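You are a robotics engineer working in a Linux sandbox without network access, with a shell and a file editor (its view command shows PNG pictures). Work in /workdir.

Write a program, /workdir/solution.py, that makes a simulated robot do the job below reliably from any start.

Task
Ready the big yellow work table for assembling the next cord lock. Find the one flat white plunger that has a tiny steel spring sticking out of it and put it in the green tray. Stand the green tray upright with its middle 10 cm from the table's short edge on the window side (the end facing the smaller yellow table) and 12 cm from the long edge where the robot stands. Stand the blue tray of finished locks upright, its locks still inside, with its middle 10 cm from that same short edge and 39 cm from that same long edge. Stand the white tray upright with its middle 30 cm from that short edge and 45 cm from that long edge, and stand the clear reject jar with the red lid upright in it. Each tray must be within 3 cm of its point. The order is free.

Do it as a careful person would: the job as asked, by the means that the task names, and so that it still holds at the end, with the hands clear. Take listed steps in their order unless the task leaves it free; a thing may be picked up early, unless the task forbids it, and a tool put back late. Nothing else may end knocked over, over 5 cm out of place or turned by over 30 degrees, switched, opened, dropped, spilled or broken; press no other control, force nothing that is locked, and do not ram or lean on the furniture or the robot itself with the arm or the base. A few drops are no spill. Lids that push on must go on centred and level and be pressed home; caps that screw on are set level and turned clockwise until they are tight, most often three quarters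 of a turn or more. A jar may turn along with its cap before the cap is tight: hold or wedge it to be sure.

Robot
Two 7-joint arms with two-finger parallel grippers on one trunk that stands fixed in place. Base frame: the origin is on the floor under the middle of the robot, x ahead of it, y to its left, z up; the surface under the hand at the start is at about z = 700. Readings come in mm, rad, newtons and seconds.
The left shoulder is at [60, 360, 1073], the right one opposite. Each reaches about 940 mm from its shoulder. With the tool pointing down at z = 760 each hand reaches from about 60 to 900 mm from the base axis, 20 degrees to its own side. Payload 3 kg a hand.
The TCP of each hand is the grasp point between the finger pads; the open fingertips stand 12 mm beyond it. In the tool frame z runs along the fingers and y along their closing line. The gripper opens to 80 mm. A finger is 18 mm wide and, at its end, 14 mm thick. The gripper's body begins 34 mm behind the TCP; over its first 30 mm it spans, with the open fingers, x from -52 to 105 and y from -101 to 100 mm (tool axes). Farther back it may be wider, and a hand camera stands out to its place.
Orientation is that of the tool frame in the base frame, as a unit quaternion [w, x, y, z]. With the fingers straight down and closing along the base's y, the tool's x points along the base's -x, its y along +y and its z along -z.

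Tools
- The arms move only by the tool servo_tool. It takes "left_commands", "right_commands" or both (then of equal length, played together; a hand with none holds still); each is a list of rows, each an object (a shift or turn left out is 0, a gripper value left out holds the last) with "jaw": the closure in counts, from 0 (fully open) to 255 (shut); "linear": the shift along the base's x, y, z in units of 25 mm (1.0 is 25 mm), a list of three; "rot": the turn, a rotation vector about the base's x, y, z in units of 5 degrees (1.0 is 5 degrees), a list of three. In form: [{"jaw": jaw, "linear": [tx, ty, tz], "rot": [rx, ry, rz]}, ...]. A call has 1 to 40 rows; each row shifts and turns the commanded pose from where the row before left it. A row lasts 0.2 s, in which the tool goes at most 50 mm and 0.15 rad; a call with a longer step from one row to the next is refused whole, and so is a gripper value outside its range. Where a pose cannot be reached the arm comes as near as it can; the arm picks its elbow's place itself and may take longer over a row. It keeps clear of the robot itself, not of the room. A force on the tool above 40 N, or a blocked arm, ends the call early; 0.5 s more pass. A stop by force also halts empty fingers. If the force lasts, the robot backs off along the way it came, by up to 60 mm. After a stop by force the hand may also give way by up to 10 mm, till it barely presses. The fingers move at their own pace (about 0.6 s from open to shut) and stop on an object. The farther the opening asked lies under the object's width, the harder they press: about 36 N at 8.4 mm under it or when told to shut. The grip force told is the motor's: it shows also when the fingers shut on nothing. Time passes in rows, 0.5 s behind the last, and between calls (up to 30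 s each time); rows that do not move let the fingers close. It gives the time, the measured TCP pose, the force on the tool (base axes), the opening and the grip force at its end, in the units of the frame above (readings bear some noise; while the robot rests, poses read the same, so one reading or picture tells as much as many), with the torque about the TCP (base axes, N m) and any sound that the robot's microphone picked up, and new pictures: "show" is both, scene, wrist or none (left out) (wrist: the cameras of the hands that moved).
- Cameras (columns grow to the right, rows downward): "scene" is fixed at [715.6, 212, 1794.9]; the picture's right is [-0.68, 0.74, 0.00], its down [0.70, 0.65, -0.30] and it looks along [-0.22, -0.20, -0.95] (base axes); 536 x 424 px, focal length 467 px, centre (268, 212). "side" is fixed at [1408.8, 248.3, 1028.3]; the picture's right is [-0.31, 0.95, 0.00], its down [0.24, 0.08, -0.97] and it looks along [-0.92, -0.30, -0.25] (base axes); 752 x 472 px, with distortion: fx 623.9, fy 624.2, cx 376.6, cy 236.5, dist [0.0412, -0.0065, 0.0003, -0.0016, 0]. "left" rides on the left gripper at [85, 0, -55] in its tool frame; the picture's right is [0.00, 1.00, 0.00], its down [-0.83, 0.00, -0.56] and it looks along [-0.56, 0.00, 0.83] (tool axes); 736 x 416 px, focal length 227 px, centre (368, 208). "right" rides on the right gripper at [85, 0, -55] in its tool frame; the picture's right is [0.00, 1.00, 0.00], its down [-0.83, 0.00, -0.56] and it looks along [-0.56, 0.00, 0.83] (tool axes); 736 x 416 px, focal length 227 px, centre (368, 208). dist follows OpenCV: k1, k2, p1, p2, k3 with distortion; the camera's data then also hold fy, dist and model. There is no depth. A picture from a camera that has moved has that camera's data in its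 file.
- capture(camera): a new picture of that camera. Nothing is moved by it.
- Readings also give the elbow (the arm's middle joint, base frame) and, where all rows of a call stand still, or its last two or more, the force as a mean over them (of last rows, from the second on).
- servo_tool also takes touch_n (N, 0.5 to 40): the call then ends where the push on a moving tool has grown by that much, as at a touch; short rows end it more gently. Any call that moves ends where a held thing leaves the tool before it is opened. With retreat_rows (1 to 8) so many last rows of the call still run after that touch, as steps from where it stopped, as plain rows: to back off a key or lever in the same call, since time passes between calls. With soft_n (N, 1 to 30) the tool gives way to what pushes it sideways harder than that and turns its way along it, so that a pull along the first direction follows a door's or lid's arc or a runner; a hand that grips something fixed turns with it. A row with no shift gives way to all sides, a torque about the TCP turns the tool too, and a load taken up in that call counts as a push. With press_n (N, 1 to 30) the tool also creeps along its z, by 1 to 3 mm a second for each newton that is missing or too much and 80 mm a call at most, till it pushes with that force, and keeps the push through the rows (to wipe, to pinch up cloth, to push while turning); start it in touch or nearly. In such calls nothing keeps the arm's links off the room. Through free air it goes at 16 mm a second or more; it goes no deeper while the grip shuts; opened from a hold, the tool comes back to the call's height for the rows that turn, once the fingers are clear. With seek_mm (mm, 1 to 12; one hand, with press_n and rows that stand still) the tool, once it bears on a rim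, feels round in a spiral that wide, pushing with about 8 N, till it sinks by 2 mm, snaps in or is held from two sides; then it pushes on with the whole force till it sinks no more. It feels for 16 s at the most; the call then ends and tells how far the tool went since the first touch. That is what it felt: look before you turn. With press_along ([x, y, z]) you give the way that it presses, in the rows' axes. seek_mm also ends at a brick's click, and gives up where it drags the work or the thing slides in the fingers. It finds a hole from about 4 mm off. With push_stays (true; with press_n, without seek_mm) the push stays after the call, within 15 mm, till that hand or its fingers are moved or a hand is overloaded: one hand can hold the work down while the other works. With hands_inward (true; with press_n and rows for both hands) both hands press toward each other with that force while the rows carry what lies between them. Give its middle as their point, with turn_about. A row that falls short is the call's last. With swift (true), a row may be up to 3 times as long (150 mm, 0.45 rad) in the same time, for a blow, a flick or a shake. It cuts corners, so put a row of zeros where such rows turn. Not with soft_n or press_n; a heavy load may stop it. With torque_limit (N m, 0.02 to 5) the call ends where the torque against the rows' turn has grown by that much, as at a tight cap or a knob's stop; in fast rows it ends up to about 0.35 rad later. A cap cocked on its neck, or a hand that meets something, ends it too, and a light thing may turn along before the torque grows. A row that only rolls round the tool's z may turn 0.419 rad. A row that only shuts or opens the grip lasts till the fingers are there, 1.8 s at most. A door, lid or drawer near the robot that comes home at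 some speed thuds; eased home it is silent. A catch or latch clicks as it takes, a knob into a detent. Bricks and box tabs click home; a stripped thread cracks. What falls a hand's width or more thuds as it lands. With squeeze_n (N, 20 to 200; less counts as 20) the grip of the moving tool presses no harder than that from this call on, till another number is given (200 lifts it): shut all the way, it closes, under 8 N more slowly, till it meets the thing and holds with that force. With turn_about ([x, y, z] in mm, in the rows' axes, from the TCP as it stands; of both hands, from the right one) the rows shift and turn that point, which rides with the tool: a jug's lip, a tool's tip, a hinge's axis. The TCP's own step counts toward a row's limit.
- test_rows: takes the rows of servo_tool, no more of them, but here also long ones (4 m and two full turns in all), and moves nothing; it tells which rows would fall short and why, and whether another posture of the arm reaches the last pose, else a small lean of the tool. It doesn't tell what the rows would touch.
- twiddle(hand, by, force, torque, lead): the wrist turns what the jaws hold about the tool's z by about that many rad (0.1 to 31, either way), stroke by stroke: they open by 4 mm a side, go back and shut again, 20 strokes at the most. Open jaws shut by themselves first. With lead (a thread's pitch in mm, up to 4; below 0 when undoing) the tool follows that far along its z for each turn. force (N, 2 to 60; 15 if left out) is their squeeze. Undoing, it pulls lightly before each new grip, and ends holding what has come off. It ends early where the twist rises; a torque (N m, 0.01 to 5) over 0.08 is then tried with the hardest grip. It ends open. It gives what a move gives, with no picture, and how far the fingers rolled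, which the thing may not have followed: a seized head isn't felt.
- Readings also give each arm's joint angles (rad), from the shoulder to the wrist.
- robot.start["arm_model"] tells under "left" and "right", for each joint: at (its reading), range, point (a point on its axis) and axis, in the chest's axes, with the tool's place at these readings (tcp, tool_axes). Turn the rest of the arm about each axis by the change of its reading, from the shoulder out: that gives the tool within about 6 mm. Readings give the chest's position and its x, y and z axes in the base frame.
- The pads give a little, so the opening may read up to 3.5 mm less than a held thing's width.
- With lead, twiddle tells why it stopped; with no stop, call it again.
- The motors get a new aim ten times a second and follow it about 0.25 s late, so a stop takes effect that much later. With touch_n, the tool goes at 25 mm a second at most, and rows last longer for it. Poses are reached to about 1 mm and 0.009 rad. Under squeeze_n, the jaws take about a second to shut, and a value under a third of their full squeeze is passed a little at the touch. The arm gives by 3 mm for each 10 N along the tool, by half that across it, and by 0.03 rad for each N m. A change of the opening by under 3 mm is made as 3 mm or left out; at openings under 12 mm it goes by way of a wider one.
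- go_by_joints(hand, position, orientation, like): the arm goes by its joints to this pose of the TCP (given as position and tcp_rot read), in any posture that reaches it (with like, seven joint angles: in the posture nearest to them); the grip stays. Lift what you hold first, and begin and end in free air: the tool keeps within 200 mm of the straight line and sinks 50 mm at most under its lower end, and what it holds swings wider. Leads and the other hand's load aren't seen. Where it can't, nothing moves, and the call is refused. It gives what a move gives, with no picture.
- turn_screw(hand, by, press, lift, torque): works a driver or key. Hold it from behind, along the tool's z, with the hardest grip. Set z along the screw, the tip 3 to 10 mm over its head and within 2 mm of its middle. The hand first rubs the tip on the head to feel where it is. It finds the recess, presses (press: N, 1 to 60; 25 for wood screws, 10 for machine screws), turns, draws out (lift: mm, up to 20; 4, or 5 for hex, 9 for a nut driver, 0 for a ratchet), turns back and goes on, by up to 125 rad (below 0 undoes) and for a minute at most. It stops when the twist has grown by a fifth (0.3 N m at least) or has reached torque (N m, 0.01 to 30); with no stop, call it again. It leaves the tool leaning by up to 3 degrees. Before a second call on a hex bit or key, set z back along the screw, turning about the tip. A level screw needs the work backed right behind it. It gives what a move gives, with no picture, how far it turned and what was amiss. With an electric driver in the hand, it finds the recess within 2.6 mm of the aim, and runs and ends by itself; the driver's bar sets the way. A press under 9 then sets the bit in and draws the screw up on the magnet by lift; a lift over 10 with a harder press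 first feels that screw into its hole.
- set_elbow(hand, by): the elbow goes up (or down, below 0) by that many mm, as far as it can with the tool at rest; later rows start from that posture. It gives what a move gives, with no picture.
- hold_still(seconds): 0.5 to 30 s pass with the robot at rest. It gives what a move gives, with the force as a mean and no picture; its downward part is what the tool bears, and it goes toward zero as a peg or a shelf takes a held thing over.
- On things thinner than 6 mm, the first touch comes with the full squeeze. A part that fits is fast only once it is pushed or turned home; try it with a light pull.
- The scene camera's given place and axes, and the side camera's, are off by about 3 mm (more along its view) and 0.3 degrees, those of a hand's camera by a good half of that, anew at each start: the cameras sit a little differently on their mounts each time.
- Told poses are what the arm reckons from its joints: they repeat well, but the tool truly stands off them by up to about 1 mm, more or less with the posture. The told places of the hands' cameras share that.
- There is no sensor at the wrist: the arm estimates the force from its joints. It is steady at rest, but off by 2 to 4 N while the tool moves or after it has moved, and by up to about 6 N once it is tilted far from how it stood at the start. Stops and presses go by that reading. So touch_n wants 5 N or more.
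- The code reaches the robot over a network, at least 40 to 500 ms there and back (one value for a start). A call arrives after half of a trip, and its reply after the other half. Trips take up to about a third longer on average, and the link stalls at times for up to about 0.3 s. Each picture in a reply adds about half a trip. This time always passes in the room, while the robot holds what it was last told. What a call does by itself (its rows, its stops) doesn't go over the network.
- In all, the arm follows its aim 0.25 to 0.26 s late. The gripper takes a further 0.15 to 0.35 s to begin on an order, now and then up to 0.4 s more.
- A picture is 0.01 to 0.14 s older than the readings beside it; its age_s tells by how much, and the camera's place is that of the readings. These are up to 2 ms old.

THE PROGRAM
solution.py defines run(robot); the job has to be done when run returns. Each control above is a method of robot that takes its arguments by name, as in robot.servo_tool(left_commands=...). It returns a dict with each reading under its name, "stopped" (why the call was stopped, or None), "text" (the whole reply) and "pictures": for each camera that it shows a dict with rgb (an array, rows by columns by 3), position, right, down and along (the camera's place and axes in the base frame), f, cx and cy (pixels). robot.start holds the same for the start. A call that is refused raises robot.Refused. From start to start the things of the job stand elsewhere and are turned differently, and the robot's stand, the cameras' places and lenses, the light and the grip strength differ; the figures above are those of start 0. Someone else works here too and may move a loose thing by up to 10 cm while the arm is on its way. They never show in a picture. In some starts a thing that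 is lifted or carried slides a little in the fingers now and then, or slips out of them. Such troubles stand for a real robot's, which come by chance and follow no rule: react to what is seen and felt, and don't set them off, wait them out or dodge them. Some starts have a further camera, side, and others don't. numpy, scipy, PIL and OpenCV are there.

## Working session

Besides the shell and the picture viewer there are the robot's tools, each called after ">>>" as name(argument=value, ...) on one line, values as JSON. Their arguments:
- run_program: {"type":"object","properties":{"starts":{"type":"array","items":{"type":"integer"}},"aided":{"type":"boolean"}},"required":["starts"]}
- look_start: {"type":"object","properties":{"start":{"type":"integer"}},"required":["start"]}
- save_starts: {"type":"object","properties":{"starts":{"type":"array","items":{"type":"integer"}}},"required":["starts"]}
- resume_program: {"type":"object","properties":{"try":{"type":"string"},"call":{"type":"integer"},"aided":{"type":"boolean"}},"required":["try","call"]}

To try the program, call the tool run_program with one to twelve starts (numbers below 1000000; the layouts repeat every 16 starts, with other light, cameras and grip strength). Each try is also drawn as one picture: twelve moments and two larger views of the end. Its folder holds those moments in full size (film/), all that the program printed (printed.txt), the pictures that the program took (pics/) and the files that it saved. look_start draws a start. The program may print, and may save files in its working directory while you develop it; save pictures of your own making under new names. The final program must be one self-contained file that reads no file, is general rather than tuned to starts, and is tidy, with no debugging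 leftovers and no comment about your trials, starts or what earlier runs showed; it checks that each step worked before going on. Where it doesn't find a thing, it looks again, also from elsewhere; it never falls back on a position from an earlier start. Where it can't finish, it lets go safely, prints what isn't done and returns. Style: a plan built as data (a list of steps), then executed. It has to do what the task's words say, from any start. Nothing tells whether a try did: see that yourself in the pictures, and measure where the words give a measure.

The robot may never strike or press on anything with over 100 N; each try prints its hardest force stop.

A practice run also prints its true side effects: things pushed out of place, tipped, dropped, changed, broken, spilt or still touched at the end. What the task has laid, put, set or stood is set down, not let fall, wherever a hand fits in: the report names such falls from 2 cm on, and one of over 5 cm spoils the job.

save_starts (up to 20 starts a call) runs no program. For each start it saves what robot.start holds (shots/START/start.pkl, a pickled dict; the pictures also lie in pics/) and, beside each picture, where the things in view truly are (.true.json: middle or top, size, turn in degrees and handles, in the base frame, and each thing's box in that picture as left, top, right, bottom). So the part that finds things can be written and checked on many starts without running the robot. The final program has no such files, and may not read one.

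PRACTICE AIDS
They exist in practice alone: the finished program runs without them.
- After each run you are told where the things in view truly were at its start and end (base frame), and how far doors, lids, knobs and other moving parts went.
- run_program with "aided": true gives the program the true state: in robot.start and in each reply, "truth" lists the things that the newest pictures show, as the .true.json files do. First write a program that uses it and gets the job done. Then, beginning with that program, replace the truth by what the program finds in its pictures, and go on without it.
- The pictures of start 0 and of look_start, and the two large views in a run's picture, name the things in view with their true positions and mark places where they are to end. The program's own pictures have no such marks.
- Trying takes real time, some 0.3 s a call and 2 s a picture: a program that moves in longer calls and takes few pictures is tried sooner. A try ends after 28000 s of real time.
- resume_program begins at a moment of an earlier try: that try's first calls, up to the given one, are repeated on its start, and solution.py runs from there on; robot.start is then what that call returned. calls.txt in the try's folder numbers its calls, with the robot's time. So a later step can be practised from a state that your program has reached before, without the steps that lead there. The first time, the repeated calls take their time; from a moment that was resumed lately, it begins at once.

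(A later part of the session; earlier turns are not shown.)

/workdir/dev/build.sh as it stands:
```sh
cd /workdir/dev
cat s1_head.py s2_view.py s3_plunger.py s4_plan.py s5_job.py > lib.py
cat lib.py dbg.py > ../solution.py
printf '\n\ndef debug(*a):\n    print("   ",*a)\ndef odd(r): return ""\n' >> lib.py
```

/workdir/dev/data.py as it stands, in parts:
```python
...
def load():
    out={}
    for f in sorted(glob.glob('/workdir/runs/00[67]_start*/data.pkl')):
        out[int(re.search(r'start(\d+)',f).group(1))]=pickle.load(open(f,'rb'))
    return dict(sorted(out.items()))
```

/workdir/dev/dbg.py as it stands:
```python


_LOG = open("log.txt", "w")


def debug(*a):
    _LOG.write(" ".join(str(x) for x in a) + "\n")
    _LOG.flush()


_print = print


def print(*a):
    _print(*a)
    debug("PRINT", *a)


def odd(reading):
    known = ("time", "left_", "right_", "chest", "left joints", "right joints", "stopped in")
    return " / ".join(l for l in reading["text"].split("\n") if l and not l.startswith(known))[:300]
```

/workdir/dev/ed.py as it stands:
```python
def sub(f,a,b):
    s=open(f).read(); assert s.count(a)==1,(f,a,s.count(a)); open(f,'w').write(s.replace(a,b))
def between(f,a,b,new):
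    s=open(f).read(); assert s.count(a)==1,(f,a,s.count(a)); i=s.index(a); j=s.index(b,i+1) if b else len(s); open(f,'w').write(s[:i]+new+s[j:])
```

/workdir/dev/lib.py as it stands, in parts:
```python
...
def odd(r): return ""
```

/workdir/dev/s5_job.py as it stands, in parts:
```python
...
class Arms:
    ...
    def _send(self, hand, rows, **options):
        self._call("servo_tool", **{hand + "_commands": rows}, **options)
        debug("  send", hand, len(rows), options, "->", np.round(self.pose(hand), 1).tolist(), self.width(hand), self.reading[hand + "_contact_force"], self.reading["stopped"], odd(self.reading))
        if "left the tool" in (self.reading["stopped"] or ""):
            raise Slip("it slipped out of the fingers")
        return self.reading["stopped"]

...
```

>>> run_program(starts=[2000,2001,2002,2003,2004,2005,2006,2007,2008,2009,2010,2011])

```text
start 2000: the program ran to its end; ended at 312 s after 142 calls; force stops 0; side effects: none; picture: runs/020_start2000/film.png
truly, at the start (base frame, mm): cord lock plunger with a spring on it middle [230.0, 166.0, 702.0], turned -65.0 degrees; pass tray top [672.0, 267.0, 704.0], turned -90.0 degrees; green parts tray middle [672.0, 267.0, 717.0], turned -90.0 degrees; assembly spot top [310.0, 200.0, 700.0], turned -90.0 degrees; blue parts tray middle [588.0, -210.0, 717.0], turned -170.0 degrees; yellow work table top [650.0, -20.0, 700.0], turned -90.0 degrees; white parts tray middle [884.0, -105.0, 715.0], turned -127.0 degrees; reject jar middle [745.0, -270.0, 744.0], turned 73.0 degrees; reject tray top [884.0, -105.0, 704.0], turned -127.0 degrees; jar lid middle [745.0, -270.0, 784.0], turned 73.0 degrees; finished cord lock middle [623.0, -186.0, 708.0], turned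 116.0 degrees; cord lock button middle [617.0, -189.0, 708.0], slid to -0.0 (shut 0.0, open 3.0); finished cord lock middle [585.0, -191.0, 708.0], turned 117.0 degrees; cord lock button middle [579.0, -194.0, 708.0], slid to -0.0 (shut 0.0, open 3.0); cord lock button middle [635.0, -225.0, 708.0], slid to -0.0 (shut 0.0, open 3.0); finished cord lock middle [629.0, -228.0, 708.0], turned -71.0 degrees
truly, at the end (base frame, mm): cord lock plunger with a spring on it middle [336.0, 291.0, 706.0], turned 14.0 degrees; pass tray top [337.0, 288.0, 704.0], turned 0.0 degrees; green parts tray middle [337.0, 288.0, 717.0], turned 0.0 degrees; assembly spot top [310.0, 200.0, 700.0], turned -90.0 degrees; blue parts tray middle [609.0, 285.0, 717.0], turned 180.0 degrees; yellow work table top [650.0, -20.0, 700.0], turned -90.0 degrees; white parts tray middle [671.0, 86.0, 715.0], turned -91.0 degrees; reject jar middle [672.0, 79.0, 748.0], turned 73.0 degrees; reject tray top [671.0, 86.0, 704.0], turned -91.0 degrees; parts scoop middle [350.0, -460.0, 716.0], turned -75.0 degrees; finished cord lock middle [340.0, -305.0, 704.0], turned -90.0 degrees; finished cord lock middle [400.0, -320.0, 704.0], turned -6.0 degrees; cord lock button middle [401.0, -314.0, 704.0], slid to -0.0 (shut 0.0, open 3.0); marker pen middle [280.0, -500.0, 709.0], turned -82.0 degrees; finished cord lock middle [375.0, -260.0, 704.0], turned -72.0 degrees; finished cord lock middle [315.0, -245.0, 704.0], turned -74.0 degrees
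truly, parts that move: cord lock button slides from 0 (shut) to 3 (open) mm: -0 at the start, -0 to -0 on the way, -0 at the end; kitchen scale tare button slides from 0 (shut) to 2 (open) mm: -0 at the start, -0 to -0 on the way, -0 at the end
plunger: it slipped out of the fingers
The table is ready.

start 2001: the program ran to its end; ended at 266 s after 120 calls; force stops 0; side effects: none; picture: runs/020_start2001/film.png
truly, at the start (base frame, mm): cord lock plunger with a spring on it middle [247.0, 16.0, 702.0], turned 39.0 degrees; pass tray top [655.0, 142.0, 704.0], turned -90.0 degrees; green parts tray middle [655.0, 142.0, 717.0], turned -90.0 degrees; assembly spot top [310.0, 150.0, 700.0], turned -90.0 degrees; blue parts tray middle [578.0, -145.0, 717.0], turned -73.0 degrees; yellow work table top [650.0, -70.0, 700.0], turned -90.0 degrees; white parts tray middle [814.0, -103.0, 715.0], turned 131.0 degrees; reject jar middle [640.0, -323.0, 744.0], turned -56.0 degrees; reject tray top [814.0, -103.0, 704.0], turned 131.0 degrees; finished cord lock middle [559.0, -150.0, 708.0], turned -146.0 degrees; cord lock button middle [562.0, -155.0, 708.0], slid to -0.0 (shut 0.0, open 3.0); cord lock button middle [560.0, -189.0, 708.0], slid to -0.0 (shut 0.0, open 3.0); finished cord lock middle [566.0, -187.0, 708.0], turned 108.0 degrees; cord lock button middle [554.0, -118.0, 708.0], slid to -0.0 (shut 0.0, open 3.0); finished cord lock middle [551.0, -113.0, 708.0], turned -147.0 degrees; jar lid middle [640.0, -323.0, 784.0], turned -56.0 degrees
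truly, at the end (base frame, mm): cord lock plunger with a spring on it middle [342.0, 235.0, 706.0], turned 89.0 degrees; pass tray top [342.0, 233.0, 704.0], turned -90.0 degrees; green parts tray middle [342.0, 233.0, 717.0], turned -90.0 degrees; assembly spot top [310.0, 150.0, 700.0], turned -90.0 degrees; blue parts tray middle [611.0, 233.0, 717.0], turned -90.0 degrees; yellow work table top [650.0, -70.0, 700.0], turned -90.0 degrees; white parts tray middle [670.0, 35.0, 715.0], turned 180.0 degrees; reject jar middle [669.0, 34.0, 748.0], turned -41.0 degrees; reject tray top [670.0, 35.0, 704.0], turned 180.0 degrees; finished cord lock middle [340.0, -355.0, 704.0], turned -90.0 degrees; finished cord lock middle [400.0, -370.0, 704.0], turned -6.0 degrees; cord lock button middle [401.0, -364.0, 704.0], slid to -0.0 (shut 0.0, open 3.0); finished cord lock middle [375.0, -310.0, 704.0], turned -72.0 degrees; finished cord lock middle [315.0, -295.0, 704.0], turned -74.0 degrees; cord lock button middle [321.0, -293.0, 704.0], slid to -0.0 (shut 0.0, open 3.0); cord lock button middle [381.0, -308.0, 704.0], slid to -0.0 (shut 0.0, open 3.0)
truly, parts that move: cord lock button slides from 0 (shut) to 3 (open) mm: -0 at the start, -0 to -0 on the way, -0 at the end; kitchen scale tare button slides from 0 (shut) to 2 (open) mm: -0 at the start, -0 to -0 on the way, -0 at the end
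The table is ready.

start 2002: the program ran to its end; ended at 230 s after 120 calls; force stops 0; side effects: none; picture: runs/020_start2002/film.png
truly, at the start (base frame, mm): cord lock plunger with a spring on it middle [248.0, 31.0, 702.0], turned -101.0 degrees; pass tray top [678.0, 143.0, 704.0], turned -90.0 degrees; green parts tray middle [678.0, 143.0, 717.0], turned -90.0 degrees; assembly spot top [310.0, 150.0, 700.0], turned -90.0 degrees; blue parts tray middle [578.0, -172.0, 717.0], turned 33.0 degrees; yellow work table top [650.0, -70.0, 700.0], turned -90.0 degrees; white parts tray middle [825.0, 26.0, 715.0], turned -25.0 degrees; reject jar middle [642.0, -329.0, 744.0], turned 94.0 degrees; reject tray top [825.0, 26.0, 704.0], turned -25.0 degrees; jar lid middle [642.0, -329.0, 784.0], turned 94.0 degrees; finished cord lock middle [555.0, -207.0, 708.0], turned -41.0 degrees; cord lock button middle [559.0, -203.0, 708.0], slid to -0.0 (shut 0.0, open 3.0); cord lock button middle [529.0, -176.0, 708.0], slid to -0.0 (shut 0.0, open 3.0); finished cord lock middle [534.0, -172.0, 708.0], turned 132.0 degrees; finished cord lock middle [588.0, -189.0, 708.0], turned -40.0 degrees; cord lock button middle [592.0, -184.0, 708.0], slid to -0.0 (shut 0.0, open 3.0)
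truly, at the end (base frame, mm): cord lock plunger with a spring on it middle [339.0, 236.0, 706.0], turned -90.0 degrees; pass tray top [339.0, 236.0, 704.0], turned -90.0 degrees; green parts tray middle [339.0, 236.0, 717.0], turned -90.0 degrees; assembly spot top [310.0, 150.0, 700.0], turned -90.0 degrees; blue parts tray middle [610.0, 233.0, 717.0], turned 90.0 degrees; yellow work table top [650.0, -70.0, 700.0], turned -90.0 degrees; white parts tray middle [667.0, 29.0, 715.0], turned 0.0 degrees; reject jar middle [668.0, 28.0, 748.0], turned 110.0 degrees; reject tray top [667.0, 29.0, 704.0], turned 0.0 degrees; finished cord lock middle [340.0, -355.0, 704.0], turned -90.0 degrees; cord lock button middle [346.0, -355.0, 704.0], slid to -0.0 (shut 0.0, open 3.0); finished cord lock middle [400.0, -370.0, 704.0], turned -6.0 degrees; cord lock button middle [401.0, -364.0, 704.0], slid to -0.0 (shut 0.0, open 3.0); finished cord lock middle [375.0, -310.0, 704.0], turned -72.0 degrees; finished cord lock middle [315.0, -295.0, 704.0], turned -74.0 degrees; cord lock button middle [321.0, -293.0, 704.0], slid to -0.0 (shut 0.0, open 3.0)
truly, parts that move: cord lock button slides from 0 (shut) to 3 (open) mm: -0 at the start, -0 to -0 on the way, -0 at the end; kitchen scale tare button slides from 0 (shut) to 2 (open) mm: -0 at the start, -0 to -0 on the way, -0 at the end
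The table is ready.

start 2003: the program ran to its end; ended at 320 s after 149 calls; force stops 0; side effects: none; picture: runs/020_start2003/film.png
truly, at the start (base frame, mm): cord lock plunger with a spring on it middle [337.0, 266.0, 702.0], turned 27.0 degrees; pass tray top [721.0, 259.0, 704.0], turned -90.0 degrees; green parts tray middle [721.0, 259.0, 717.0], turned -90.0 degrees; assembly spot top [410.0, 150.0, 700.0], turned -90.0 degrees; blue parts tray middle [695.0, -204.0, 717.0], turned -171.0 degrees; yellow work table top [750.0, -70.0, 700.0], turned -90.0 degrees; white parts tray middle [913.0, -212.0, 715.0], turned -98.0 degrees; reject jar middle [778.0, -82.0, 744.0], turned -4.0 degrees; reject tray top [913.0, -212.0, 704.0], turned -98.0 degrees; spring basin middle [470.0, -104.0, 721.0], turned -90.0 degrees; coil spring middle [502.0, -149.0, 705.0], turned -47.0 degrees; coil spring middle [489.0, -156.0, 705.0], turned -83.0 degrees; coil spring middle [512.0, -142.0, 705.0], turned -70.0 degrees; coil spring middle [493.0, -149.0, 705.0], turned -75.0 degrees; coil spring middle [504.0, -141.0, 705.0], turned -70.0 degrees; coil spring middle [485.0, -116.0, 710.0], turned -128.0 degrees
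truly, at the end (base frame, mm): cord lock plunger with a spring on it middle [440.0, 236.0, 706.0], turned 90.0 degrees; pass tray top [440.0, 234.0, 704.0], turned -90.0 degrees; green parts tray middle [440.0, 234.0, 717.0], turned -90.0 degrees; assembly spot top [410.0, 150.0, 700.0], turned -90.0 degrees; blue parts tray middle [711.0, 232.0, 717.0], turned 180.0 degrees; yellow work table top [750.0, -70.0, 700.0], turned -90.0 degrees; white parts tray middle [768.0, 33.0, 715.0], turned -15.0 degrees; reject jar middle [768.0, 35.0, 748.0], turned -5.0 degrees; reject tray top [768.0, 33.0, 704.0], turned -15.0 degrees; finished cord lock middle [440.0, -355.0, 704.0], turned -90.0 degrees; finished cord lock middle [415.0, -295.0, 704.0], turned -74.0 degrees; parts scoop middle [450.0, -510.0, 716.0], turned -75.0 degrees; finished cord lock middle [475.0, -310.0, 704.0], turned -72.0 degrees; marker pen middle [380.0, -550.0, 709.0], turned -82.0 degrees; finished cord lock middle [500.0, -370.0, 704.0], turned -6.0 degrees; finished cord lock middle [450.0, -250.0, 704.0], turned 57.0 degrees
truly, parts that move: cord lock button slides from 0 (shut) to 3 (open) mm: -0 at the start, -0 to -0 on the way, -0 at the end; kitchen scale tare button slides from 0 (shut) to 2 (open) mm: -0 at the start, -0 to -0 on the way, -0 at the end
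The table is ready.

start 2004: the program ran to its end; ended at 317 s after 145 calls; force stops 0; side effects: none; picture: runs/020_start2004/film.png
truly, at the start (base frame, mm): cord lock plunger with a spring on it middle [241.0, 264.0, 702.0], turned 43.0 degrees; pass tray top [683.0, 138.0, 704.0], turned -90.0 degrees; green parts tray middle [683.0, 138.0, 717.0], turned -90.0 degrees; assembly spot top [310.0, 150.0, 700.0], turned -90.0 degrees; blue parts tray middle [510.0, -319.0, 717.0], turned -9.0 degrees; yellow work table top [650.0, -70.0, 700.0], turned -90.0 degrees; white parts tray middle [846.0, -72.0, 715.0], turned 40.0 degrees; reject jar middle [735.0, -260.0, 744.0], turned 133.0 degrees; reject tray top [846.0, -72.0, 704.0], turned 40.0 degrees; jar lid middle [735.0, -260.0, 784.0], turned 133.0 degrees; finished cord lock middle [551.0, -306.0, 708.0], turned 125.0 degrees; cord lock button middle [546.0, -310.0, 708.0], slid to -0.0 (shut 0.0, open 3.0); finished cord lock middle [515.0, -297.0, 708.0], turned 7.0 degrees; finished cord lock middle [543.0, -348.0, 708.0], turned 173.0 degrees; cord lock button middle [542.0, -354.0, 708.0], slid to -0.0 (shut 0.0, open 3.0); finished cord lock middle [477.0, -289.0, 708.0], turned 90.0 degrees
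truly, at the end (base frame, mm): cord lock plunger with a spring on it middle [337.0, 233.0, 706.0], turned 75.0 degrees; pass tray top [339.0, 232.0, 704.0], turned -90.0 degrees; green parts tray middle [339.0, 232.0, 717.0], turned -90.0 degrees; assembly spot top [310.0, 150.0, 700.0], turned -90.0 degrees; blue parts tray middle [613.0, 231.0, 717.0], turned 90.0 degrees; yellow work table top [650.0, -70.0, 700.0], turned -90.0 degrees; white parts tray middle [674.0, 35.0, 715.0], turned 90.0 degrees; reject jar middle [676.0, 46.0, 748.0], turned 132.0 degrees; reject tray top [674.0, 35.0, 704.0], turned 90.0 degrees; finished cord lock middle [340.0, -355.0, 704.0], turned -90.0 degrees; finished cord lock middle [400.0, -370.0, 704.0], turned -6.0 degrees; finished cord lock middle [375.0, -310.0, 704.0], turned -72.0 degrees; finished cord lock middle [315.0, -295.0, 704.0], turned -74.0 degrees; cord lock button middle [321.0, -293.0, 704.0], slid to -0.0 (shut 0.0, open 3.0); parts scoop middle [350.0, -510.0, 716.0], turned -75.0 degrees; finished cord lock middle [350.0, -250.0, 704.0], turned 57.0 degrees
truly, parts that move: cord lock button slides from 0 (shut) to 3 (open) mm: -0 at the start, -0 to -0 on the way, -0 at the end; kitchen scale tare button slides from 0 (shut) to 2 (open) mm: -0 at the start, -0 to -0 on the way, -0 at the end
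plunger: it slipped out of the fingers
The table is ready.

start 2005: the program ran to its end; ended at 383 s after 156 calls; force stops 0; side effects: none; picture: runs/020_start2005/film.png
truly, at the start (base frame, mm): cord lock plunger with a spring on it middle [227.0, 34.0, 702.0], turned 47.0 degrees; pass tray top [681.0, 82.0, 704.0], turned -90.0 degrees; green parts tray middle [681.0, 82.0, 717.0], turned -90.0 degrees; assembly spot top [310.0, 150.0, 700.0], turned -90.0 degrees; blue parts tray middle [529.0, -333.0, 717.0], turned 11.0 degrees; yellow work table top [650.0, -70.0, 700.0], turned -90.0 degrees; white parts tray middle [737.0, -292.0, 715.0], turned 20.0 degrees; reject jar middle [580.0, -136.0, 744.0], turned 99.0 degrees; reject tray top [737.0, -292.0, 704.0], turned 20.0 degrees; finished cord lock middle [569.0, -349.0, 708.0], turned -168.0 degrees; cord lock button middle [571.0, -355.0, 708.0], slid to -0.0 (shut 0.0, open 3.0); cord lock button middle [538.0, -350.0, 708.0], slid to -0.0 (shut 0.0, open 3.0); finished cord lock middle [532.0, -353.0, 708.0], turned -62.0 degrees; cord lock button middle [560.0, -313.0, 708.0], slid to -0.0 (shut 0.0, open 3.0); finished cord lock middle [564.0, -307.0, 708.0], turned 145.0 degrees; finished cord lock middle [526.0, -311.0, 708.0], turned 26.0 degrees
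truly, at the end (base frame, mm): cord lock plunger with a spring on it middle [348.0, 235.0, 706.0], turned 75.0 degrees; pass tray top [345.0, 234.0, 704.0], turned -90.0 degrees; green parts tray middle [345.0, 234.0, 717.0], turned -90.0 degrees; assembly spot top [310.0, 150.0, 700.0], turned -90.0 degrees; blue parts tray middle [611.0, 235.0, 717.0], turned 0.0 degrees; yellow work table top [650.0, -70.0, 700.0], turned -90.0 degrees; white parts tray middle [675.0, 34.0, 715.0], turned 0.0 degrees; reject jar middle [675.0, 34.0, 748.0], turned 99.0 degrees; reject tray top [675.0, 34.0, 704.0], turned 0.0 degrees; finished cord lock middle [340.0, -355.0, 704.0], turned -90.0 degrees; cord lock button middle [346.0, -355.0, 704.0], slid to -0.0 (shut 0.0, open 3.0); finished cord lock middle [400.0, -370.0, 704.0], turned -6.0 degrees; cord lock button middle [401.0, -364.0, 704.0], slid to -0.0 (shut 0.0, open 3.0); finished cord lock middle [375.0, -310.0, 704.0], turned -72.0 degrees; finished cord lock middle [315.0, -295.0, 704.0], turned -74.0 degrees; cord lock button middle [321.0, -293.0, 704.0], slid to -0.0 (shut 0.0, open 3.0)
truly, parts that move: cord lock button slides from 0 (shut) to 3 (open) mm: -0 at the start, -0 to -0 on the way, -0 at the end; kitchen scale tare button slides from 0 (shut) to 2 (open) mm: -0 at the start, -0 to -0 on the way, -0 at the end
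The table is ready.

start 2006: the program ran to its end; ended at 465 s after 183 calls; force stops 0; side effects: none; picture: runs/020_start2006/film.png
truly, at the start (base frame, mm): cord lock plunger with a spring on it middle [366.0, 145.0, 702.0], turned -13.0 degrees; pass tray top [729.0, -23.0, 704.0], turned -90.0 degrees; green parts tray middle [729.0, -23.0, 717.0], turned -90.0 degrees; assembly spot top [310.0, 150.0, 700.0], turned -90.0 degrees; blue parts tray middle [572.0, -312.0, 717.0], turned -62.0 degrees; yellow work table top [650.0, -70.0, 700.0], turned -90.0 degrees; white parts tray middle [894.0, -308.0, 715.0], turned 126.0 degrees; reject jar middle [630.0, -140.0, 744.0], turned -92.0 degrees; reject tray top [894.0, -308.0, 704.0], turned 126.0 degrees; cord lock plunger middle [524.0, 74.0, 702.0], turned 4.0 degrees; cord lock housing middle [505.0, 85.0, 704.0], turned 75.0 degrees; cord lock plunger middle [531.0, 52.0, 702.0], turned 144.0 degrees; cord lock housing middle [490.0, 90.0, 704.0], turned 72.0 degrees; finished cord lock middle [569.0, -355.0, 708.0], turned 120.0 degrees; cord lock button middle [563.0, -359.0, 708.0], slid to -0.0 (shut 0.0, open 3.0); cord lock housing middle [488.0, 68.0, 711.0], turned 71.0 degrees
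truly, at the end (base frame, mm): cord lock plunger with a spring on it middle [344.0, 229.0, 706.0], turned -90.0 degrees; pass tray top [343.0, 231.0, 704.0], turned -90.0 degrees; green parts tray middle [343.0, 231.0, 717.0], turned -90.0 degrees; assembly spot top [310.0, 150.0, 700.0], turned -90.0 degrees; blue parts tray middle [612.0, 230.0, 717.0], turned 0.0 degrees; yellow work table top [650.0, -70.0, 700.0], turned -90.0 degrees; white parts tray middle [674.0, 30.0, 715.0], turned 90.0 degrees; reject jar middle [674.0, 38.0, 748.0], turned -90.0 degrees; reject tray top [674.0, 30.0, 704.0], turned 90.0 degrees; finished cord lock middle [340.0, -355.0, 704.0], turned -90.0 degrees; finished cord lock middle [400.0, -370.0, 704.0], turned -6.0 degrees; finished cord lock middle [375.0, -310.0, 704.0], turned -72.0 degrees; finished cord lock middle [315.0, -295.0, 704.0], turned -74.0 degrees; cord lock button middle [321.0, -293.0, 704.0], slid to -0.0 (shut 0.0, open 3.0); parts scoop middle [350.0, -510.0, 716.0], turned -75.0 degrees; finished cord lock middle [350.0, -250.0, 704.0], turned 57.0 degrees
truly, parts that move: cord lock button slides from 0 (shut) to 3 (open) mm: -0 at the start, -0 to -0 on the way, -0 at the end; kitchen scale tare button slides from 0 (shut) to 2 (open) mm: -0 at the start, -0 to -0 on the way, -0 at the end
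jar: the right hand fell short of its aim
The table is ready.

start 2007: the program ran to its end; ended at 413 s after 176 calls; force stops 0; side effects: none; picture: runs/020_start2007/film.png
truly, at the start (base frame, mm): cord lock plunger with a spring on it middle [244.0, 15.0, 702.0], turned -50.0 degrees; pass tray top [735.0, 258.0, 704.0], turned -90.0 degrees; green parts tray middle [735.0, 258.0, 717.0], turned -90.0 degrees; assembly spot top [310.0, 150.0, 700.0], turned -90.0 degrees; blue parts tray middle [514.0, -277.0, 717.0], turned -178.0 degrees; yellow work table top [650.0, -70.0, 700.0], turned -90.0 degrees; white parts tray middle [671.0, -112.0, 715.0], turned 144.0 degrees; reject jar middle [723.0, -304.0, 744.0], turned 146.0 degrees; reject tray top [671.0, -112.0, 704.0], turned 144.0 degrees; jar lid middle [723.0, -304.0, 784.0], turned 146.0 degrees; finished cord lock middle [552.0, -259.0, 708.0], turned 108.0 degrees; cord lock button middle [546.0, -261.0, 708.0], slid to -0.0 (shut 0.0, open 3.0); cord lock button middle [558.0, -299.0, 708.0], slid to -0.0 (shut 0.0, open 3.0); finished cord lock middle [552.0, -300.0, 708.0], turned -79.0 degrees; finished cord lock middle [514.0, -257.0, 708.0], turned 109.0 degrees; cord lock button middle [508.0, -259.0, 708.0], slid to -0.0 (shut 0.0, open 3.0)
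truly, at the end (base frame, mm): cord lock plunger with a spring on it middle [341.0, 232.0, 706.0], turned -165.0 degrees; pass tray top [341.0, 231.0, 704.0], turned 180.0 degrees; green parts tray middle [341.0, 231.0, 717.0], turned 180.0 degrees; assembly spot top [310.0, 150.0, 700.0], turned -90.0 degrees; blue parts tray middle [613.0, 233.0, 717.0], turned -180.0 degrees; yellow work table top [650.0, -70.0, 700.0], turned -90.0 degrees; white parts tray middle [673.0, 32.0, 715.0], turned -179.0 degrees; reject jar middle [672.0, 32.0, 748.0], turned 160.0 degrees; reject tray top [673.0, 32.0, 704.0], turned -179.0 degrees; finished cord lock middle [340.0, -355.0, 704.0], turned -90.0 degrees; cord lock button middle [346.0, -355.0, 704.0], slid to -0.0 (shut 0.0, open 3.0); finished cord lock middle [400.0, -370.0, 704.0], turned -6.0 degrees; finished cord lock middle [375.0, -310.0, 704.0], turned -72.0 degrees; finished cord lock middle [315.0, -295.0, 704.0], turned -74.0 degrees; parts scoop middle [350.0, -510.0, 716.0], turned -75.0 degrees; finished cord lock middle [350.0, -250.0, 704.0], turned 57.0 degrees
truly, parts that move: cord lock button slides from 0 (shut) to 3 (open) mm: -0 at the start, -0 to -0 on the way, -0 at the end; kitchen scale tare button slides from 0 (shut) to 2 (open) mm: -0 at the start, -0 to -0 on the way, -0 at the end
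The table is ready.

start 2008: the program ran to its end; ended at 295 s after 149 calls; force stops 0; side effects: cord lock plunger with a spring on it was let fall 3 cm into its place; picture: runs/020_start2008/film.png
truly, at the start (base frame, mm): cord lock plunger with a spring on it middle [939.0, -284.0, 702.0], turned -165.0 degrees; pass tray top [561.0, -315.0, 704.0], turned 90.0 degrees; green parts tray middle [561.0, -315.0, 717.0], turned 90.0 degrees; assembly spot top [890.0, -350.0, 700.0], turned 90.0 degrees; blue parts tray middle [692.0, 142.0, 717.0], turned -7.0 degrees; yellow work table top [550.0, -130.0, 700.0], turned 90.0 degrees; white parts tray middle [303.0, -202.0, 715.0], turned 15.0 degrees; reject jar middle [503.0, 173.0, 744.0], turned 102.0 degrees; reject tray top [303.0, -202.0, 704.0], turned 15.0 degrees; jar lid middle [503.0, 173.0, 784.0], turned 102.0 degrees; tissue pack middle [290.0, -400.0, 737.0]; cord lock plunger middle [659.0, -232.0, 702.0], turned -62.0 degrees; finished cord lock middle [651.0, 130.0, 708.0], turned -82.0 degrees; cord lock plunger middle [669.0, -252.0, 702.0], turned -36.0 degrees; cord lock plunger middle [676.0, -274.0, 702.0], turned -176.0 degrees; kitchen scale tare button middle [534.0, 255.0, 719.0], slid to -0.0 (shut 0.0, open 2.0)
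truly, at the end (base frame, mm): cord lock plunger with a spring on it middle [891.0, -432.0, 706.0], turned -118.0 degrees; pass tray top [859.0, -428.0, 704.0], turned 90.0 degrees; green parts tray middle [859.0, -428.0, 717.0], turned 90.0 degrees; assembly spot top [890.0, -350.0, 700.0], turned 90.0 degrees; blue parts tray middle [588.0, -428.0, 717.0], turned 0.0 degrees; yellow work table top [550.0, -130.0, 700.0], turned 90.0 degrees; white parts tray middle [528.0, -229.0, 715.0], turned 0.0 degrees; reject jar middle [528.0, -229.0, 748.0], turned 103.0 degrees; reject tray top [528.0, -229.0, 704.0], turned 0.0 degrees; tissue pack middle [290.0, -400.0, 737.0]; jar lid middle [528.0, -229.0, 788.0], turned 103.0 degrees; rubber stamp middle [530.0, 470.0, 734.0], turned -95.0 degrees; desk lamp middle [575.0, 566.0, 928.0], turned 20.0 degrees; kitchen scale tare button middle [534.0, 255.0, 719.0], slid to -0.0 (shut 0.0, open 2.0)
truly, parts that move: kitchen scale tare button slides from 0 (shut) to 2 (open) mm: -0 at the start, -0 to -0 on the way, -0 at the end; cord lock button slides from 0 (shut) to 3 (open) mm: -0 at the start, -0 to -0 on the way, -0 at the end
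plunger: it slipped out of the fingers
white tray: a finger came down on the white tray or on something beside it
The robot stands at the table's back; the trays' points are measured from its front edge.
The table is ready.

start 2009: the program ran to its end; ended at 349 s after 174 calls; force stops 0; side effects: none; picture: runs/020_start2009/film.png
truly, at the start (base frame, mm): cord lock plunger with a spring on it middle [298.0, 43.0, 702.0], turned -12.0 degrees; pass tray top [624.0, 257.0, 704.0], turned -90.0 degrees; green parts tray middle [624.0, 257.0, 717.0], turned -90.0 degrees; assembly spot top [310.0, 150.0, 700.0], turned -90.0 degrees; blue parts tray middle [564.0, -303.0, 717.0], turned -5.0 degrees; yellow work table top [650.0, -70.0, 700.0], turned -90.0 degrees; white parts tray middle [815.0, -137.0, 715.0], turned -64.0 degrees; reject jar middle [617.0, -156.0, 744.0], turned 169.0 degrees; reject tray top [815.0, -137.0, 704.0], turned -64.0 degrees; jar lid middle [617.0, -156.0, 784.0], turned 169.0 degrees; cord lock button middle [566.0, -274.0, 708.0], slid to -0.0 (shut 0.0, open 3.0); finished cord lock middle [529.0, -275.0, 708.0], turned 94.0 degrees; finished cord lock middle [567.0, -281.0, 708.0], turned 10.0 degrees; cord lock button middle [523.0, -276.0, 708.0], slid to -0.0 (shut 0.0, open 3.0); finished cord lock middle [604.0, -288.0, 708.0], turned 129.0 degrees; cord lock button middle [599.0, -292.0, 708.0], slid to -0.0 (shut 0.0, open 3.0)
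truly, at the end (base frame, mm): cord lock plunger with a spring on it middle [337.0, 234.0, 706.0], turned 90.0 degrees; pass tray top [338.0, 234.0, 704.0], turned -90.0 degrees; green parts tray middle [338.0, 234.0, 717.0], turned -90.0 degrees; assembly spot top [310.0, 150.0, 700.0], turned -90.0 degrees; blue parts tray middle [609.0, 233.0, 717.0], turned 0.0 degrees; yellow work table top [650.0, -70.0, 700.0], turned -90.0 degrees; white parts tray middle [668.0, 34.0, 715.0], turned -90.0 degrees; reject jar middle [672.0, 40.0, 748.0], turned 154.0 degrees; reject tray top [668.0, 34.0, 704.0], turned -90.0 degrees; finished cord lock middle [340.0, -355.0, 704.0], turned -90.0 degrees; finished cord lock middle [400.0, -370.0, 704.0], turned -6.0 degrees; cord lock button middle [401.0, -364.0, 704.0], slid to -0.0 (shut 0.0, open 3.0); finished cord lock middle [375.0, -310.0, 704.0], turned -72.0 degrees; finished cord lock middle [315.0, -295.0, 704.0], turned -74.0 degrees; cord lock button middle [321.0, -293.0, 704.0], slid to -0.0 (shut 0.0, open 3.0); cord lock button middle [381.0, -308.0, 704.0], slid to -0.0 (shut 0.0, open 3.0)
truly, parts that move: cord lock button slides from 0 (shut) to 3 (open) mm: -0 at the start, -0 to -0 on the way, -0 at the end; kitchen scale tare button slides from 0 (shut) to 2 (open) mm: -0 at the start, -0 to -0 on the way, -0 at the end
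The table is ready.

start 2010: the program ran to its end; ended at 320 s after 145 calls; force stops 0; side effects: none; picture: runs/020_start2010/film.png
truly, at the start (base frame, mm): cord lock plunger with a spring on it middle [233.0, 92.0, 702.0], turned -148.0 degrees; pass tray top [657.0, -38.0, 704.0], turned -90.0 degrees; green parts tray middle [657.0, -38.0, 717.0], turned -90.0 degrees; assembly spot top [310.0, 150.0, 700.0], turned -90.0 degrees; blue parts tray middle [501.0, -320.0, 717.0], turned -179.0 degrees; yellow work table top [650.0, -70.0, 700.0], turned -90.0 degrees; white parts tray middle [842.0, -334.0, 715.0], turned -104.0 degrees; reject jar middle [685.0, -364.0, 744.0], turned -128.0 degrees; reject tray top [842.0, -334.0, 704.0], turned -104.0 degrees; jar lid middle [685.0, -364.0, 784.0], turned -128.0 degrees; cord lock button middle [533.0, -304.0, 708.0], slid to -0.0 (shut 0.0, open 3.0); finished cord lock middle [502.0, -300.0, 708.0], turned 107.0 degrees; cord lock button middle [495.0, -302.0, 708.0], slid to -0.0 (shut 0.0, open 3.0); finished cord lock middle [539.0, -302.0, 708.0], turned 106.0 degrees; finished cord lock middle [500.0, -343.0, 708.0], turned -164.0 degrees; finished cord lock middle [538.0, -344.0, 708.0], turned -81.0 degrees
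truly, at the end (base frame, mm): cord lock plunger with a spring on it middle [341.0, 235.0, 706.0], turned -165.0 degrees; pass tray top [339.0, 235.0, 704.0], turned -90.0 degrees; green parts tray middle [339.0, 235.0, 717.0], turned -90.0 degrees; assembly spot top [310.0, 150.0, 700.0], turned -90.0 degrees; blue parts tray middle [611.0, 235.0, 717.0], turned 180.0 degrees; yellow work table top [650.0, -70.0, 700.0], turned -90.0 degrees; white parts tray middle [673.0, 33.0, 715.0], turned 0.0 degrees; reject jar middle [674.0, 35.0, 748.0], turned -116.0 degrees; reject tray top [673.0, 33.0, 704.0], turned 0.0 degrees; finished cord lock middle [340.0, -355.0, 704.0], turned -90.0 degrees; finished cord lock middle [400.0, -370.0, 704.0], turned -6.0 degrees; finished cord lock middle [375.0, -310.0, 704.0], turned -72.0 degrees; finished cord lock middle [315.0, -295.0, 704.0], turned -74.0 degrees; parts scoop middle [350.0, -510.0, 716.0], turned -75.0 degrees; finished cord lock middle [350.0, -250.0, 704.0], turned 57.0 degrees; finished cord lock middle [410.0, -265.0, 704.0], turned 145.0 degrees
truly, parts that move: cord lock button slides from 0 (shut) to 3 (open) mm: -0 at the start, -0 to -0 on the way, -0 at the end; kitchen scale tare button slides from 0 (shut) to 2 (open) mm: -0 at the start, -0 to -0 on the way, -0 at the end
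The table is ready.

start 2011: the program ran to its end; ended at 246 s after 121 calls; force stops 0; side effects: none; picture: runs/020_start2011/film.png
truly, at the start (base frame, mm): cord lock plunger with a spring on it middle [303.0, 107.0, 702.0], turned -26.0 degrees; pass tray top [680.0, 140.0, 704.0], turned -90.0 degrees; green parts tray middle [680.0, 140.0, 717.0], turned -90.0 degrees; assembly spot top [360.0, 200.0, 700.0], turned -90.0 degrees; blue parts tray middle [645.0, -114.0, 717.0], turned 126.0 degrees; yellow work table top [700.0, -20.0, 700.0], turned -90.0 degrees; white parts tray middle [870.0, -138.0, 715.0], turned 69.0 degrees; reject jar middle [760.0, -272.0, 744.0], turned 142.0 degrees; reject tray top [870.0, -138.0, 704.0], turned 69.0 degrees; cord lock plunger middle [424.0, 168.0, 702.0], turned -36.0 degrees; cord lock plunger middle [444.0, 162.0, 702.0], turned 94.0 degrees; cord lock plunger middle [458.0, 159.0, 702.0], turned 98.0 degrees; cord lock housing middle [492.0, 150.0, 704.0], turned 149.0 degrees; cord lock plunger middle [396.0, 168.0, 702.0], turned -49.0 degrees; cord lock housing middle [515.0, 154.0, 704.0], turned -40.0 degrees; cord lock plunger middle [407.0, 157.0, 702.0], turned -151.0 degrees
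truly, at the end (base frame, mm): cord lock plunger with a spring on it middle [394.0, 281.0, 706.0], turned 44.0 degrees; pass tray top [394.0, 282.0, 704.0], turned -90.0 degrees; green parts tray middle [394.0, 282.0, 717.0], turned -90.0 degrees; assembly spot top [360.0, 200.0, 700.0], turned -90.0 degrees; blue parts tray middle [664.0, 282.0, 717.0], turned 90.0 degrees; yellow work table top [700.0, -20.0, 700.0], turned -90.0 degrees; white parts tray middle [723.0, 79.0, 715.0], turned 90.0 degrees; reject jar middle [727.0, 79.0, 748.0], turned 141.0 degrees; reject tray top [723.0, 79.0, 704.0], turned 90.0 degrees; parts scoop middle [400.0, -460.0, 716.0], turned -75.0 degrees; finished cord lock middle [390.0, -305.0, 704.0], turned -90.0 degrees; cord lock button middle [396.0, -305.0, 704.0], slid to -0.0 (shut 0.0, open 3.0); marker pen middle [330.0, -500.0, 709.0], turned -82.0 degrees; finished cord lock middle [450.0, -320.0, 704.0], turned -6.0 degrees; cord lock button middle [451.0, -314.0, 704.0], slid to -0.0 (shut 0.0, open 3.0); finished cord lock middle [365.0, -245.0, 704.0], turned -74.0 degrees
truly, parts that move: cord lock button slides from 0 (shut) to 3 (open) mm: -0 at the start, -0 to -0 on the way, -0 at the end; kitchen scale tare button slides from 0 (shut) to 2 (open) mm: -0 at the start, -0 to -0 on the way, -0 at the end
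The table is ready.
```

```bash
cd /workdir; python3 dev/sumup.py 020 | paste - - | sed 's/== 020_start//; s/\[The table is ready.\]//' | cut -c1-250; grep -n "^short" -B9 -A3 runs/020_start2006/log.txt | cut -c1-230 | sed 's/np.float64//g'; grep -n "^short" -A22 runs/020_start2006/log.txt | grep -i "joint\|elbow\|could\|reach" | cut -c1-250; grep -n "came down" -B9 -A2 runs/020_start2008/log.txt | cut -c1-200 | sed 's/np.float64//g'
```

```text
2000	   p:l p-20 L43, [plunger: it slipped out of the fingers], p:l L43, g:l, b:l, w:r L62, j:r L47, 
2001	   p:l L43, g:r, X, b:l, w:r, j:r L47, 
2002	   p:l L43, g:r, X, b:l, w:l, j:r L47, 
2003	   p:l L43, g:l, b:l L101, j:r L47 ASIDE, b:l, w:r, j:r p10 L47, 
2004	   X, X, X, p:r L43, [plunger: it slipped out of the fingers], p:l L43, g:r, X, b:r L35, w:r, j:r L47, 
2005	   p:l L43, g:r, X, b:r L101, w:r ASIDE, b:r L89, j:r p10 ASIDE, b:l, w:r, j:r p10 L47, 
2006	   p:r L52, j:r ASIDE, p:r L43, g:r, X, b:r L101, w:r ASIDE, b:r L33, w:r, X, j:r L47, [jar: the right hand fell short of its aim], j:l L47, 
2007	   p:l L43, g:l, b:r L101, w:r p-22 ASIDE, b:r L57, j:r ASIDE, b:r L35, w:r p15 L67, j:r ASIDE, w:r p15, j:r L47, 
2008	   p:r p10 L43, [plunger: it slipped out of the fingers], g:r, b:r, w:r, [white tray: a finger came down on the white tray or on something], w:r, j:l L47, [The robot stands at the table's back; the trays' points are meas], 
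2009	   p:l L43, g:l, b:r L101, w:r ASIDE, b:r L33, j:r ASIDE, b:r L33, j:r ASIDE, b:r, w:r, j:l L47, 
2010	   p:l L43, g:r, X, b:r L57, j:r ASIDE, b:r L35, w:r, j:r L47, 
2011	   p:l L43, g:l, b:l, w:r, j:r p10 L47, 
159-refind jar [ 648.5 -203.6] 0.0 1.0
160-  send right 1 {} -> [648.8, -203.3, 846.0, -0.3, 0.1, 0.1] 79.7 [0.1, 0.4, 0.0] None 
161-  send right 3 {} -> [648.4, -204.0, 810.5, 0.2, 0.0, 0.0] 79.7 [1.0, 0.2, 1.4] None 
162-  send right 21 {'touch_n': 6.0} -> [648.6, -204.3, 760.9, 0.2, 0.0, 0.0] 79.7 [0.2, 0.0, 0.6] None 
163-  send right 1 {} -> [648.6, -204.4, 761.1, 0.2, 0.0, 0.0] 61.3 [0.2, 0.0, 0.7] None 
164-shut 61.3
165-  send right 2 {} -> [648.1, -203.2, 773.2, -0.3, 0.1, -0.0] 61.3 [0.4, -0.2, -0.4] None 
166-  send right 12 {} -> [672.4, -73.3, 807.8, 0.2, -0.6, -0.3] 61.3 [0.7, 0.0, -0.9] None 
167-  send right 7 {} -> [671.7, 15.9, 807.6, -0.1, 0.2, 0.3] 61.3 [-0.6, 0.4, 0.1] None right hand out of reach, approached as far as the arm can: row 7 (row 7: joint 1, 2 at its end (1 is at the shoulder); short by 15.0 mm and 0
168:short [672.0, 32.1, 808.0, 0.0, 0.0, 0.0] time: 396.6
169-left_position: [329.8, 380.0, 1100.4]
170-left_tcp_rot: [-0.002, 0.13, 0.991, -0.001]
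171-left_contact_force: [-0.5, -0.6, 1.2]
175-left_joint angles: [0.002, -0.953, -0.063, 2.773, -0.051, 1.323, -0.284]
176-left_elbow: [-150.0, 365.0, 1323.0]
183-right_joint angles: [2.859, -1.721, -1.545, 1.382, -1.724, 1.562, 1.1]
184-right_elbow: [382.9, -368.0, 1027.8]
185-right hand out of reach, approached as far as the arm can: row 7 (row 7: joint 1, 2 at its end (1 is at the shoulder); short by 15.0 mm and 0.0 rad)
186-right joints allow a turn about the tool's z of: [0.873, -4.712]
101-test every row is in reach
102-  send right 16 {} -> [287.1, -144.8, 797.7, 15.3, 2.6, -9.7] 28.1 [-0.8, 0.2, -0.7] None 
103-refind white tray [ 302.8 -202.4] 15.0 1.0
104-  send right 1 {} -> [287.1, -144.7, 797.8, 15.3, 2.6, -9.7] 28.1 [-0.8, 0.2, -0.6] None 
105-  send right 3 {} -> [289.4, -151.3, 753.9, 14.6, 2.7, -9.5] 28.1 [-0.8, 0.5, 0.4] None 
106-  send right 15 {'touch_n': 6.0} -> [289.7, -152.1, 746.6, 14.6, 2.7, -9.4] 28.1 [-0.6, 1.3, 3.3] stopped in row 5 (right hand): the force on the tool changed by as much as was asked; the commande
107-  send right 17 {'touch_n': 7.0} -> [289.6, -152.1, 745.8, 14.9, 2.6, -9.4] 28.1 [0.1, 1.8, 4.6] stopped in row 4 (right hand): the force on the tool changed by as much as was asked; the commanded
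108-  send right 1 {} -> [289.6, -152.1, 745.8, 14.9, 2.6, -9.4] 28.1 [0.7, 1.9, 4.3] None 
109-  send right 4 {} -> [287.5, -145.5, 788.7, 14.9, 2.5, -9.5] 28.1 [0.0, 1.2, -0.2] None 
110:PRINT white tray: a finger came down on the white tray or on something beside it
111-  send right 16 {} -> [329.9, -379.9, 1100.3, 15.1, 0.0, 0.0] 79.6 [-0.2, 1.2, 0.4] None 
112-survey {'green tray': ([859.0, -430.0], 91), 'blue tray': ([587.0, -429.0], 0), 'white tray': ([252.0, -191.0], 14), 'jar': ([504.0, 173.0], 0)}
```

```bash
cd /workdir/dev; python3 - <<'E'
from ed import *
sub('s5_job.py','''self.reading[hand + "_contact_force"], self.reading["stopped"], odd(self.reading))''','''self.reading[hand + "_contact_force"], "q", np.round(self.reading[hand + "_joint angles"], 1).tolist(), round(self.reading[hand + "_elbow"][2]), self.reading["stopped"], odd(self.reading))''')
E
sh build.sh; sed -n 120,158p ../runs/020_start2006/log.txt | cut -c1-190 | sed 's/np.float64//g; s/the force on the tool changed by.*/TOUCH/'; python3 -c "
import pickle
s=pickle.load(open('/workdir/shots/96/start.pkl','rb')); m=s['arm_model']['right']
print(m if not isinstance(m,dict) else {k:(v if k!='joints' else [j['range'] for j in v]) for k,v in m.items()})" | cut -c1-900
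```

```text
  send right 1 {} -> [613.0, 172.4, 740.8, -0.1, 0.1, 10.2] 2.4 [1.5, 0.5, -0.2] None 
  send right 10 {'touch_n': 6.0} -> [613.9, 172.3, 728.6, -0.1, -0.2, 10.2] 2.4 [0.8, 0.6, 1.0] stopped in row 10 (right hand): TOUCH
set down 3.6590485443859317 2.4
  send right 1 {} -> [613.8, 172.4, 728.6, -0.1, -0.2, 10.2] 27.5 [0.7, 0.6, 0.8] None 
  send right 4 {} -> [613.1, 164.3, 772.2, -0.1, -0.2, 10.2] 27.5 [0.8, 1.3, -0.2] None 
  send right 23 {} -> [330.3, -380.6, 1100.0, 15.2, 0.3, -0.2] 79.9 [-0.1, 0.2, 1.0] None 
test every row is in reach
  send left 16 {} -> [642.4, 222.5, 895.3, -13.4, 0.1, -0.1] 79.9 [-0.7, -0.8, -0.1] None 
refind blue tray [610.2 231.2] 179.8 1.0
area blue tray 2286.0
  send left 16 {} -> [330.6, 379.8, 1100.8, -15.1, 0.0, 0.1] 79.9 [1.1, -0.8, 0.7] None 
survey {'green tray': ([342.0, 232.0], 90), 'blue tray': ([610.0, 231.0], 0), 'white tray': ([899.0, -371.0], 90), 'jar': ([649.0, -202.0], 0)}
route white tray Hold(hand='right', offset=(0, (47.44203811574921)), z=724.0, lean=(0, -10.0), opening=28.0) 90 cost 531 lift 12 to [626.  30. 736.  90.  10.   0.] True
test every row is in reach
  send right 22 {} -> [838.6, -370.6, 798.9, 90.4, 10.1, -0.2] 27.5 [0.5, 0.8, 0.8] None 
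refind white tray [ 898.3 -369.8] 89.9 1.0
  send right 1 {} -> [837.9, -370.4, 797.6, 89.8, 9.9, 0.3] 27.5 [0.6, 0.2, 0.7] None 
  send right 3 {} -> [845.9, -369.3, 753.8, 89.9, 10.0, -0.3] 27.5 [0.2, 0.1, 0.8] None 
  send right 15 {'touch_n': 6.0} -> [850.2, -369.2, 723.0, 89.8, 10.1, 0.2] 27.5 [0.8, 0.4, 1.5] None 
  send right 1 {} -> [850.4, -369.3, 723.5, 89.9, 10.3, 0.2] 3.0 [0.8, 0.2, 2.5] None 
shut 3.0
  send right 2 {} -> [850.8, -369.9, 735.5, 89.9, 9.5, -0.1] 3.0 [1.5, -0.8, -0.5] None 
  send right 39 {} -> [626.8, 29.8, 737.1, 89.9, 10.2, 0.2] 3.0 [0.2, -0.8, -1.2] None 
  send right 1 {} -> [624.6, 30.5, 736.6, 89.9, 10.1, -0.3] 3.0 [0.4, -0.7, -1.6] None 
  send right 10 {'touch_n': 6.0} -> [625.8, 29.6, 723.2, 90.3, 10.6, 0.3] 3.0 [0.4, -0.7, 1.9] stopped in row 10 (right hand): TOUCH
set down 3.2002435889295424 3.0
  send right 1 {} -> [626.1, 29.4, 723.1, 90.4, 10.0, -0.0] 27.8 [0.7, -0.3, 1.0] None 
  send right 4 {} -> [618.3, 29.1, 766.8, 90.4, 10.1, 0.1] 27.8 [0.9, 0.8, -1.6] None 
test right hand would fall short: row 6, 7, 8, 9, 10 (row 6: joint 1 at its end (1 is at the shoulder); short by 14.0 mm and 0.175 rad; another posture of the arm reaches the last pose)
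  send right 22 {} -> [329.4, -380.0, 1100.3, 14.7, -0.1, 0.1] 79.7 [1.5, 0.3, -0.1] None 
test every row is in reach
  send left 21 {} -> [699.7, 15.5, 895.3, -28.4, -0.0, -0.1] 79.9 [-0.5, 0.2, 1.0] None 
refind white tray [672.   32.1] 90.3 1.0
area white tray 8833.0
  send left 21 {} -> [329.7, 380.3, 1100.3, -14.9, -0.2, -0.1] 79.9 [-0.4, -1.1, 2.0] None 
survey {'green tray': ([342.0, 232.0], 90), 'blue tray': ([610.0, 231.0], 0), 'white tray': ([672.0, 32.0], 91), 'jar': ([649.0, -202.0], 0)}
route jar Hold(hand='right', offset=(0, 0), z=(761.0), lean=(0, 0), opening=80.0) 0 cost 2117 lift 47 to [672.  32. 808.   0.   0.   0.] True
test every row is in reach
  send right 16 {} -> [648.4, -201.4, 846.5, 0.2, 0.1, 0.0] 79.7 [0.2, 0.0, 1.1] None Traceback (most recent call last):
  File "<string>", line 3, in <module>
    s=pickle.load(open('/workdir/shots/96/start.pkl','rb')); m=s['arm_model']['right']
                  ~~~~^^^^^^^^^^^^^^^^^^^^^^^^^^^^^^^^^^^^
FileNotFoundError: [Errno 2] No such file or directory: '/workdir/shots/96/start.pkl'
```

>>> run_program(starts=[2006])

```text
start 2006: the program ran to its end; ended at 568 s after 237 calls; force stops 0; side effects: none; picture: runs/021_start2006/film.png
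truly, at the start (base frame, mm): cord lock plunger with a spring on it middle [366.0, 145.0, 702.0], turned -13.0 degrees; pass tray top [729.0, -23.0, 704.0], turned -90.0 degrees; green parts tray middle [729.0, -23.0, 717.0], turned -90.0 degrees; assembly spot top [310.0, 150.0, 700.0], turned -90.0 degrees; blue parts tray middle [572.0, -312.0, 717.0], turned -62.0 degrees; yellow work table top [650.0, -70.0, 700.0], turned -90.0 degrees; white parts tray middle [894.0, -308.0, 715.0], turned 126.0 degrees; reject jar middle [630.0, -140.0, 744.0], turned -92.0 degrees; reject tray top [894.0, -308.0, 704.0], turned 126.0 degrees; cord lock plunger middle [524.0, 74.0, 702.0], turned 4.0 degrees; cord lock housing middle [505.0, 85.0, 704.0], turned 75.0 degrees; cord lock plunger middle [531.0, 52.0, 702.0], turned 144.0 degrees; cord lock housing middle [490.0, 90.0, 704.0], turned 72.0 degrees; finished cord lock middle [569.0, -355.0, 708.0], turned 120.0 degrees; cord lock button middle [563.0, -359.0, 708.0], slid to -0.0 (shut 0.0, open 3.0); cord lock housing middle [488.0, 68.0, 711.0], turned 71.0 degrees
truly, at the end (base frame, mm): cord lock plunger with a spring on it middle [344.0, 227.0, 706.0], turned -74.0 degrees; pass tray top [341.0, 229.0, 704.0], turned -90.0 degrees; green parts tray middle [341.0, 229.0, 717.0], turned -90.0 degrees; assembly spot top [310.0, 150.0, 700.0], turned -90.0 degrees; blue parts tray middle [616.0, 226.0, 717.0], turned -90.0 degrees; yellow work table top [650.0, -70.0, 700.0], turned -90.0 degrees; white parts tray middle [674.0, 29.0, 715.0], turned 179.0 degrees; reject jar middle [674.0, 29.0, 748.0], turned -108.0 degrees; reject tray top [674.0, 29.0, 704.0], turned 179.0 degrees; finished cord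 lock middle [340.0, -355.0, 704.0], turned -90.0 degrees; finished cord lock middle [400.0, -370.0, 704.0], turned -6.0 degrees; finished cord lock middle [375.0, -310.0, 704.0], turned -72.0 degrees; finished cord lock middle [315.0, -295.0, 704.0], turned -74.0 degrees; cord lock button middle [321.0, -293.0, 704.0], slid to -0.0 (shut 0.0, open 3.0); parts scoop middle [350.0, -510.0, 716.0], turned -75.0 degrees; finished cord lock middle [350.0, -250.0, 704.0], turned 57.0 degrees
truly, parts that move: cord lock button slides from 0 (shut) to 3 (open) mm: -0 at the start, -0 to -0 on the way, -0 at the end; kitchen scale tare button slides from 0 (shut) to 2 (open) mm: -0 at the start, -0 to -0 on the way, -0 at the end
blue tray: the right hand fell short of its aim
blue tray: the right hand fell short of its aim
jar: the right hand fell short of its aim
The table is ready.
```

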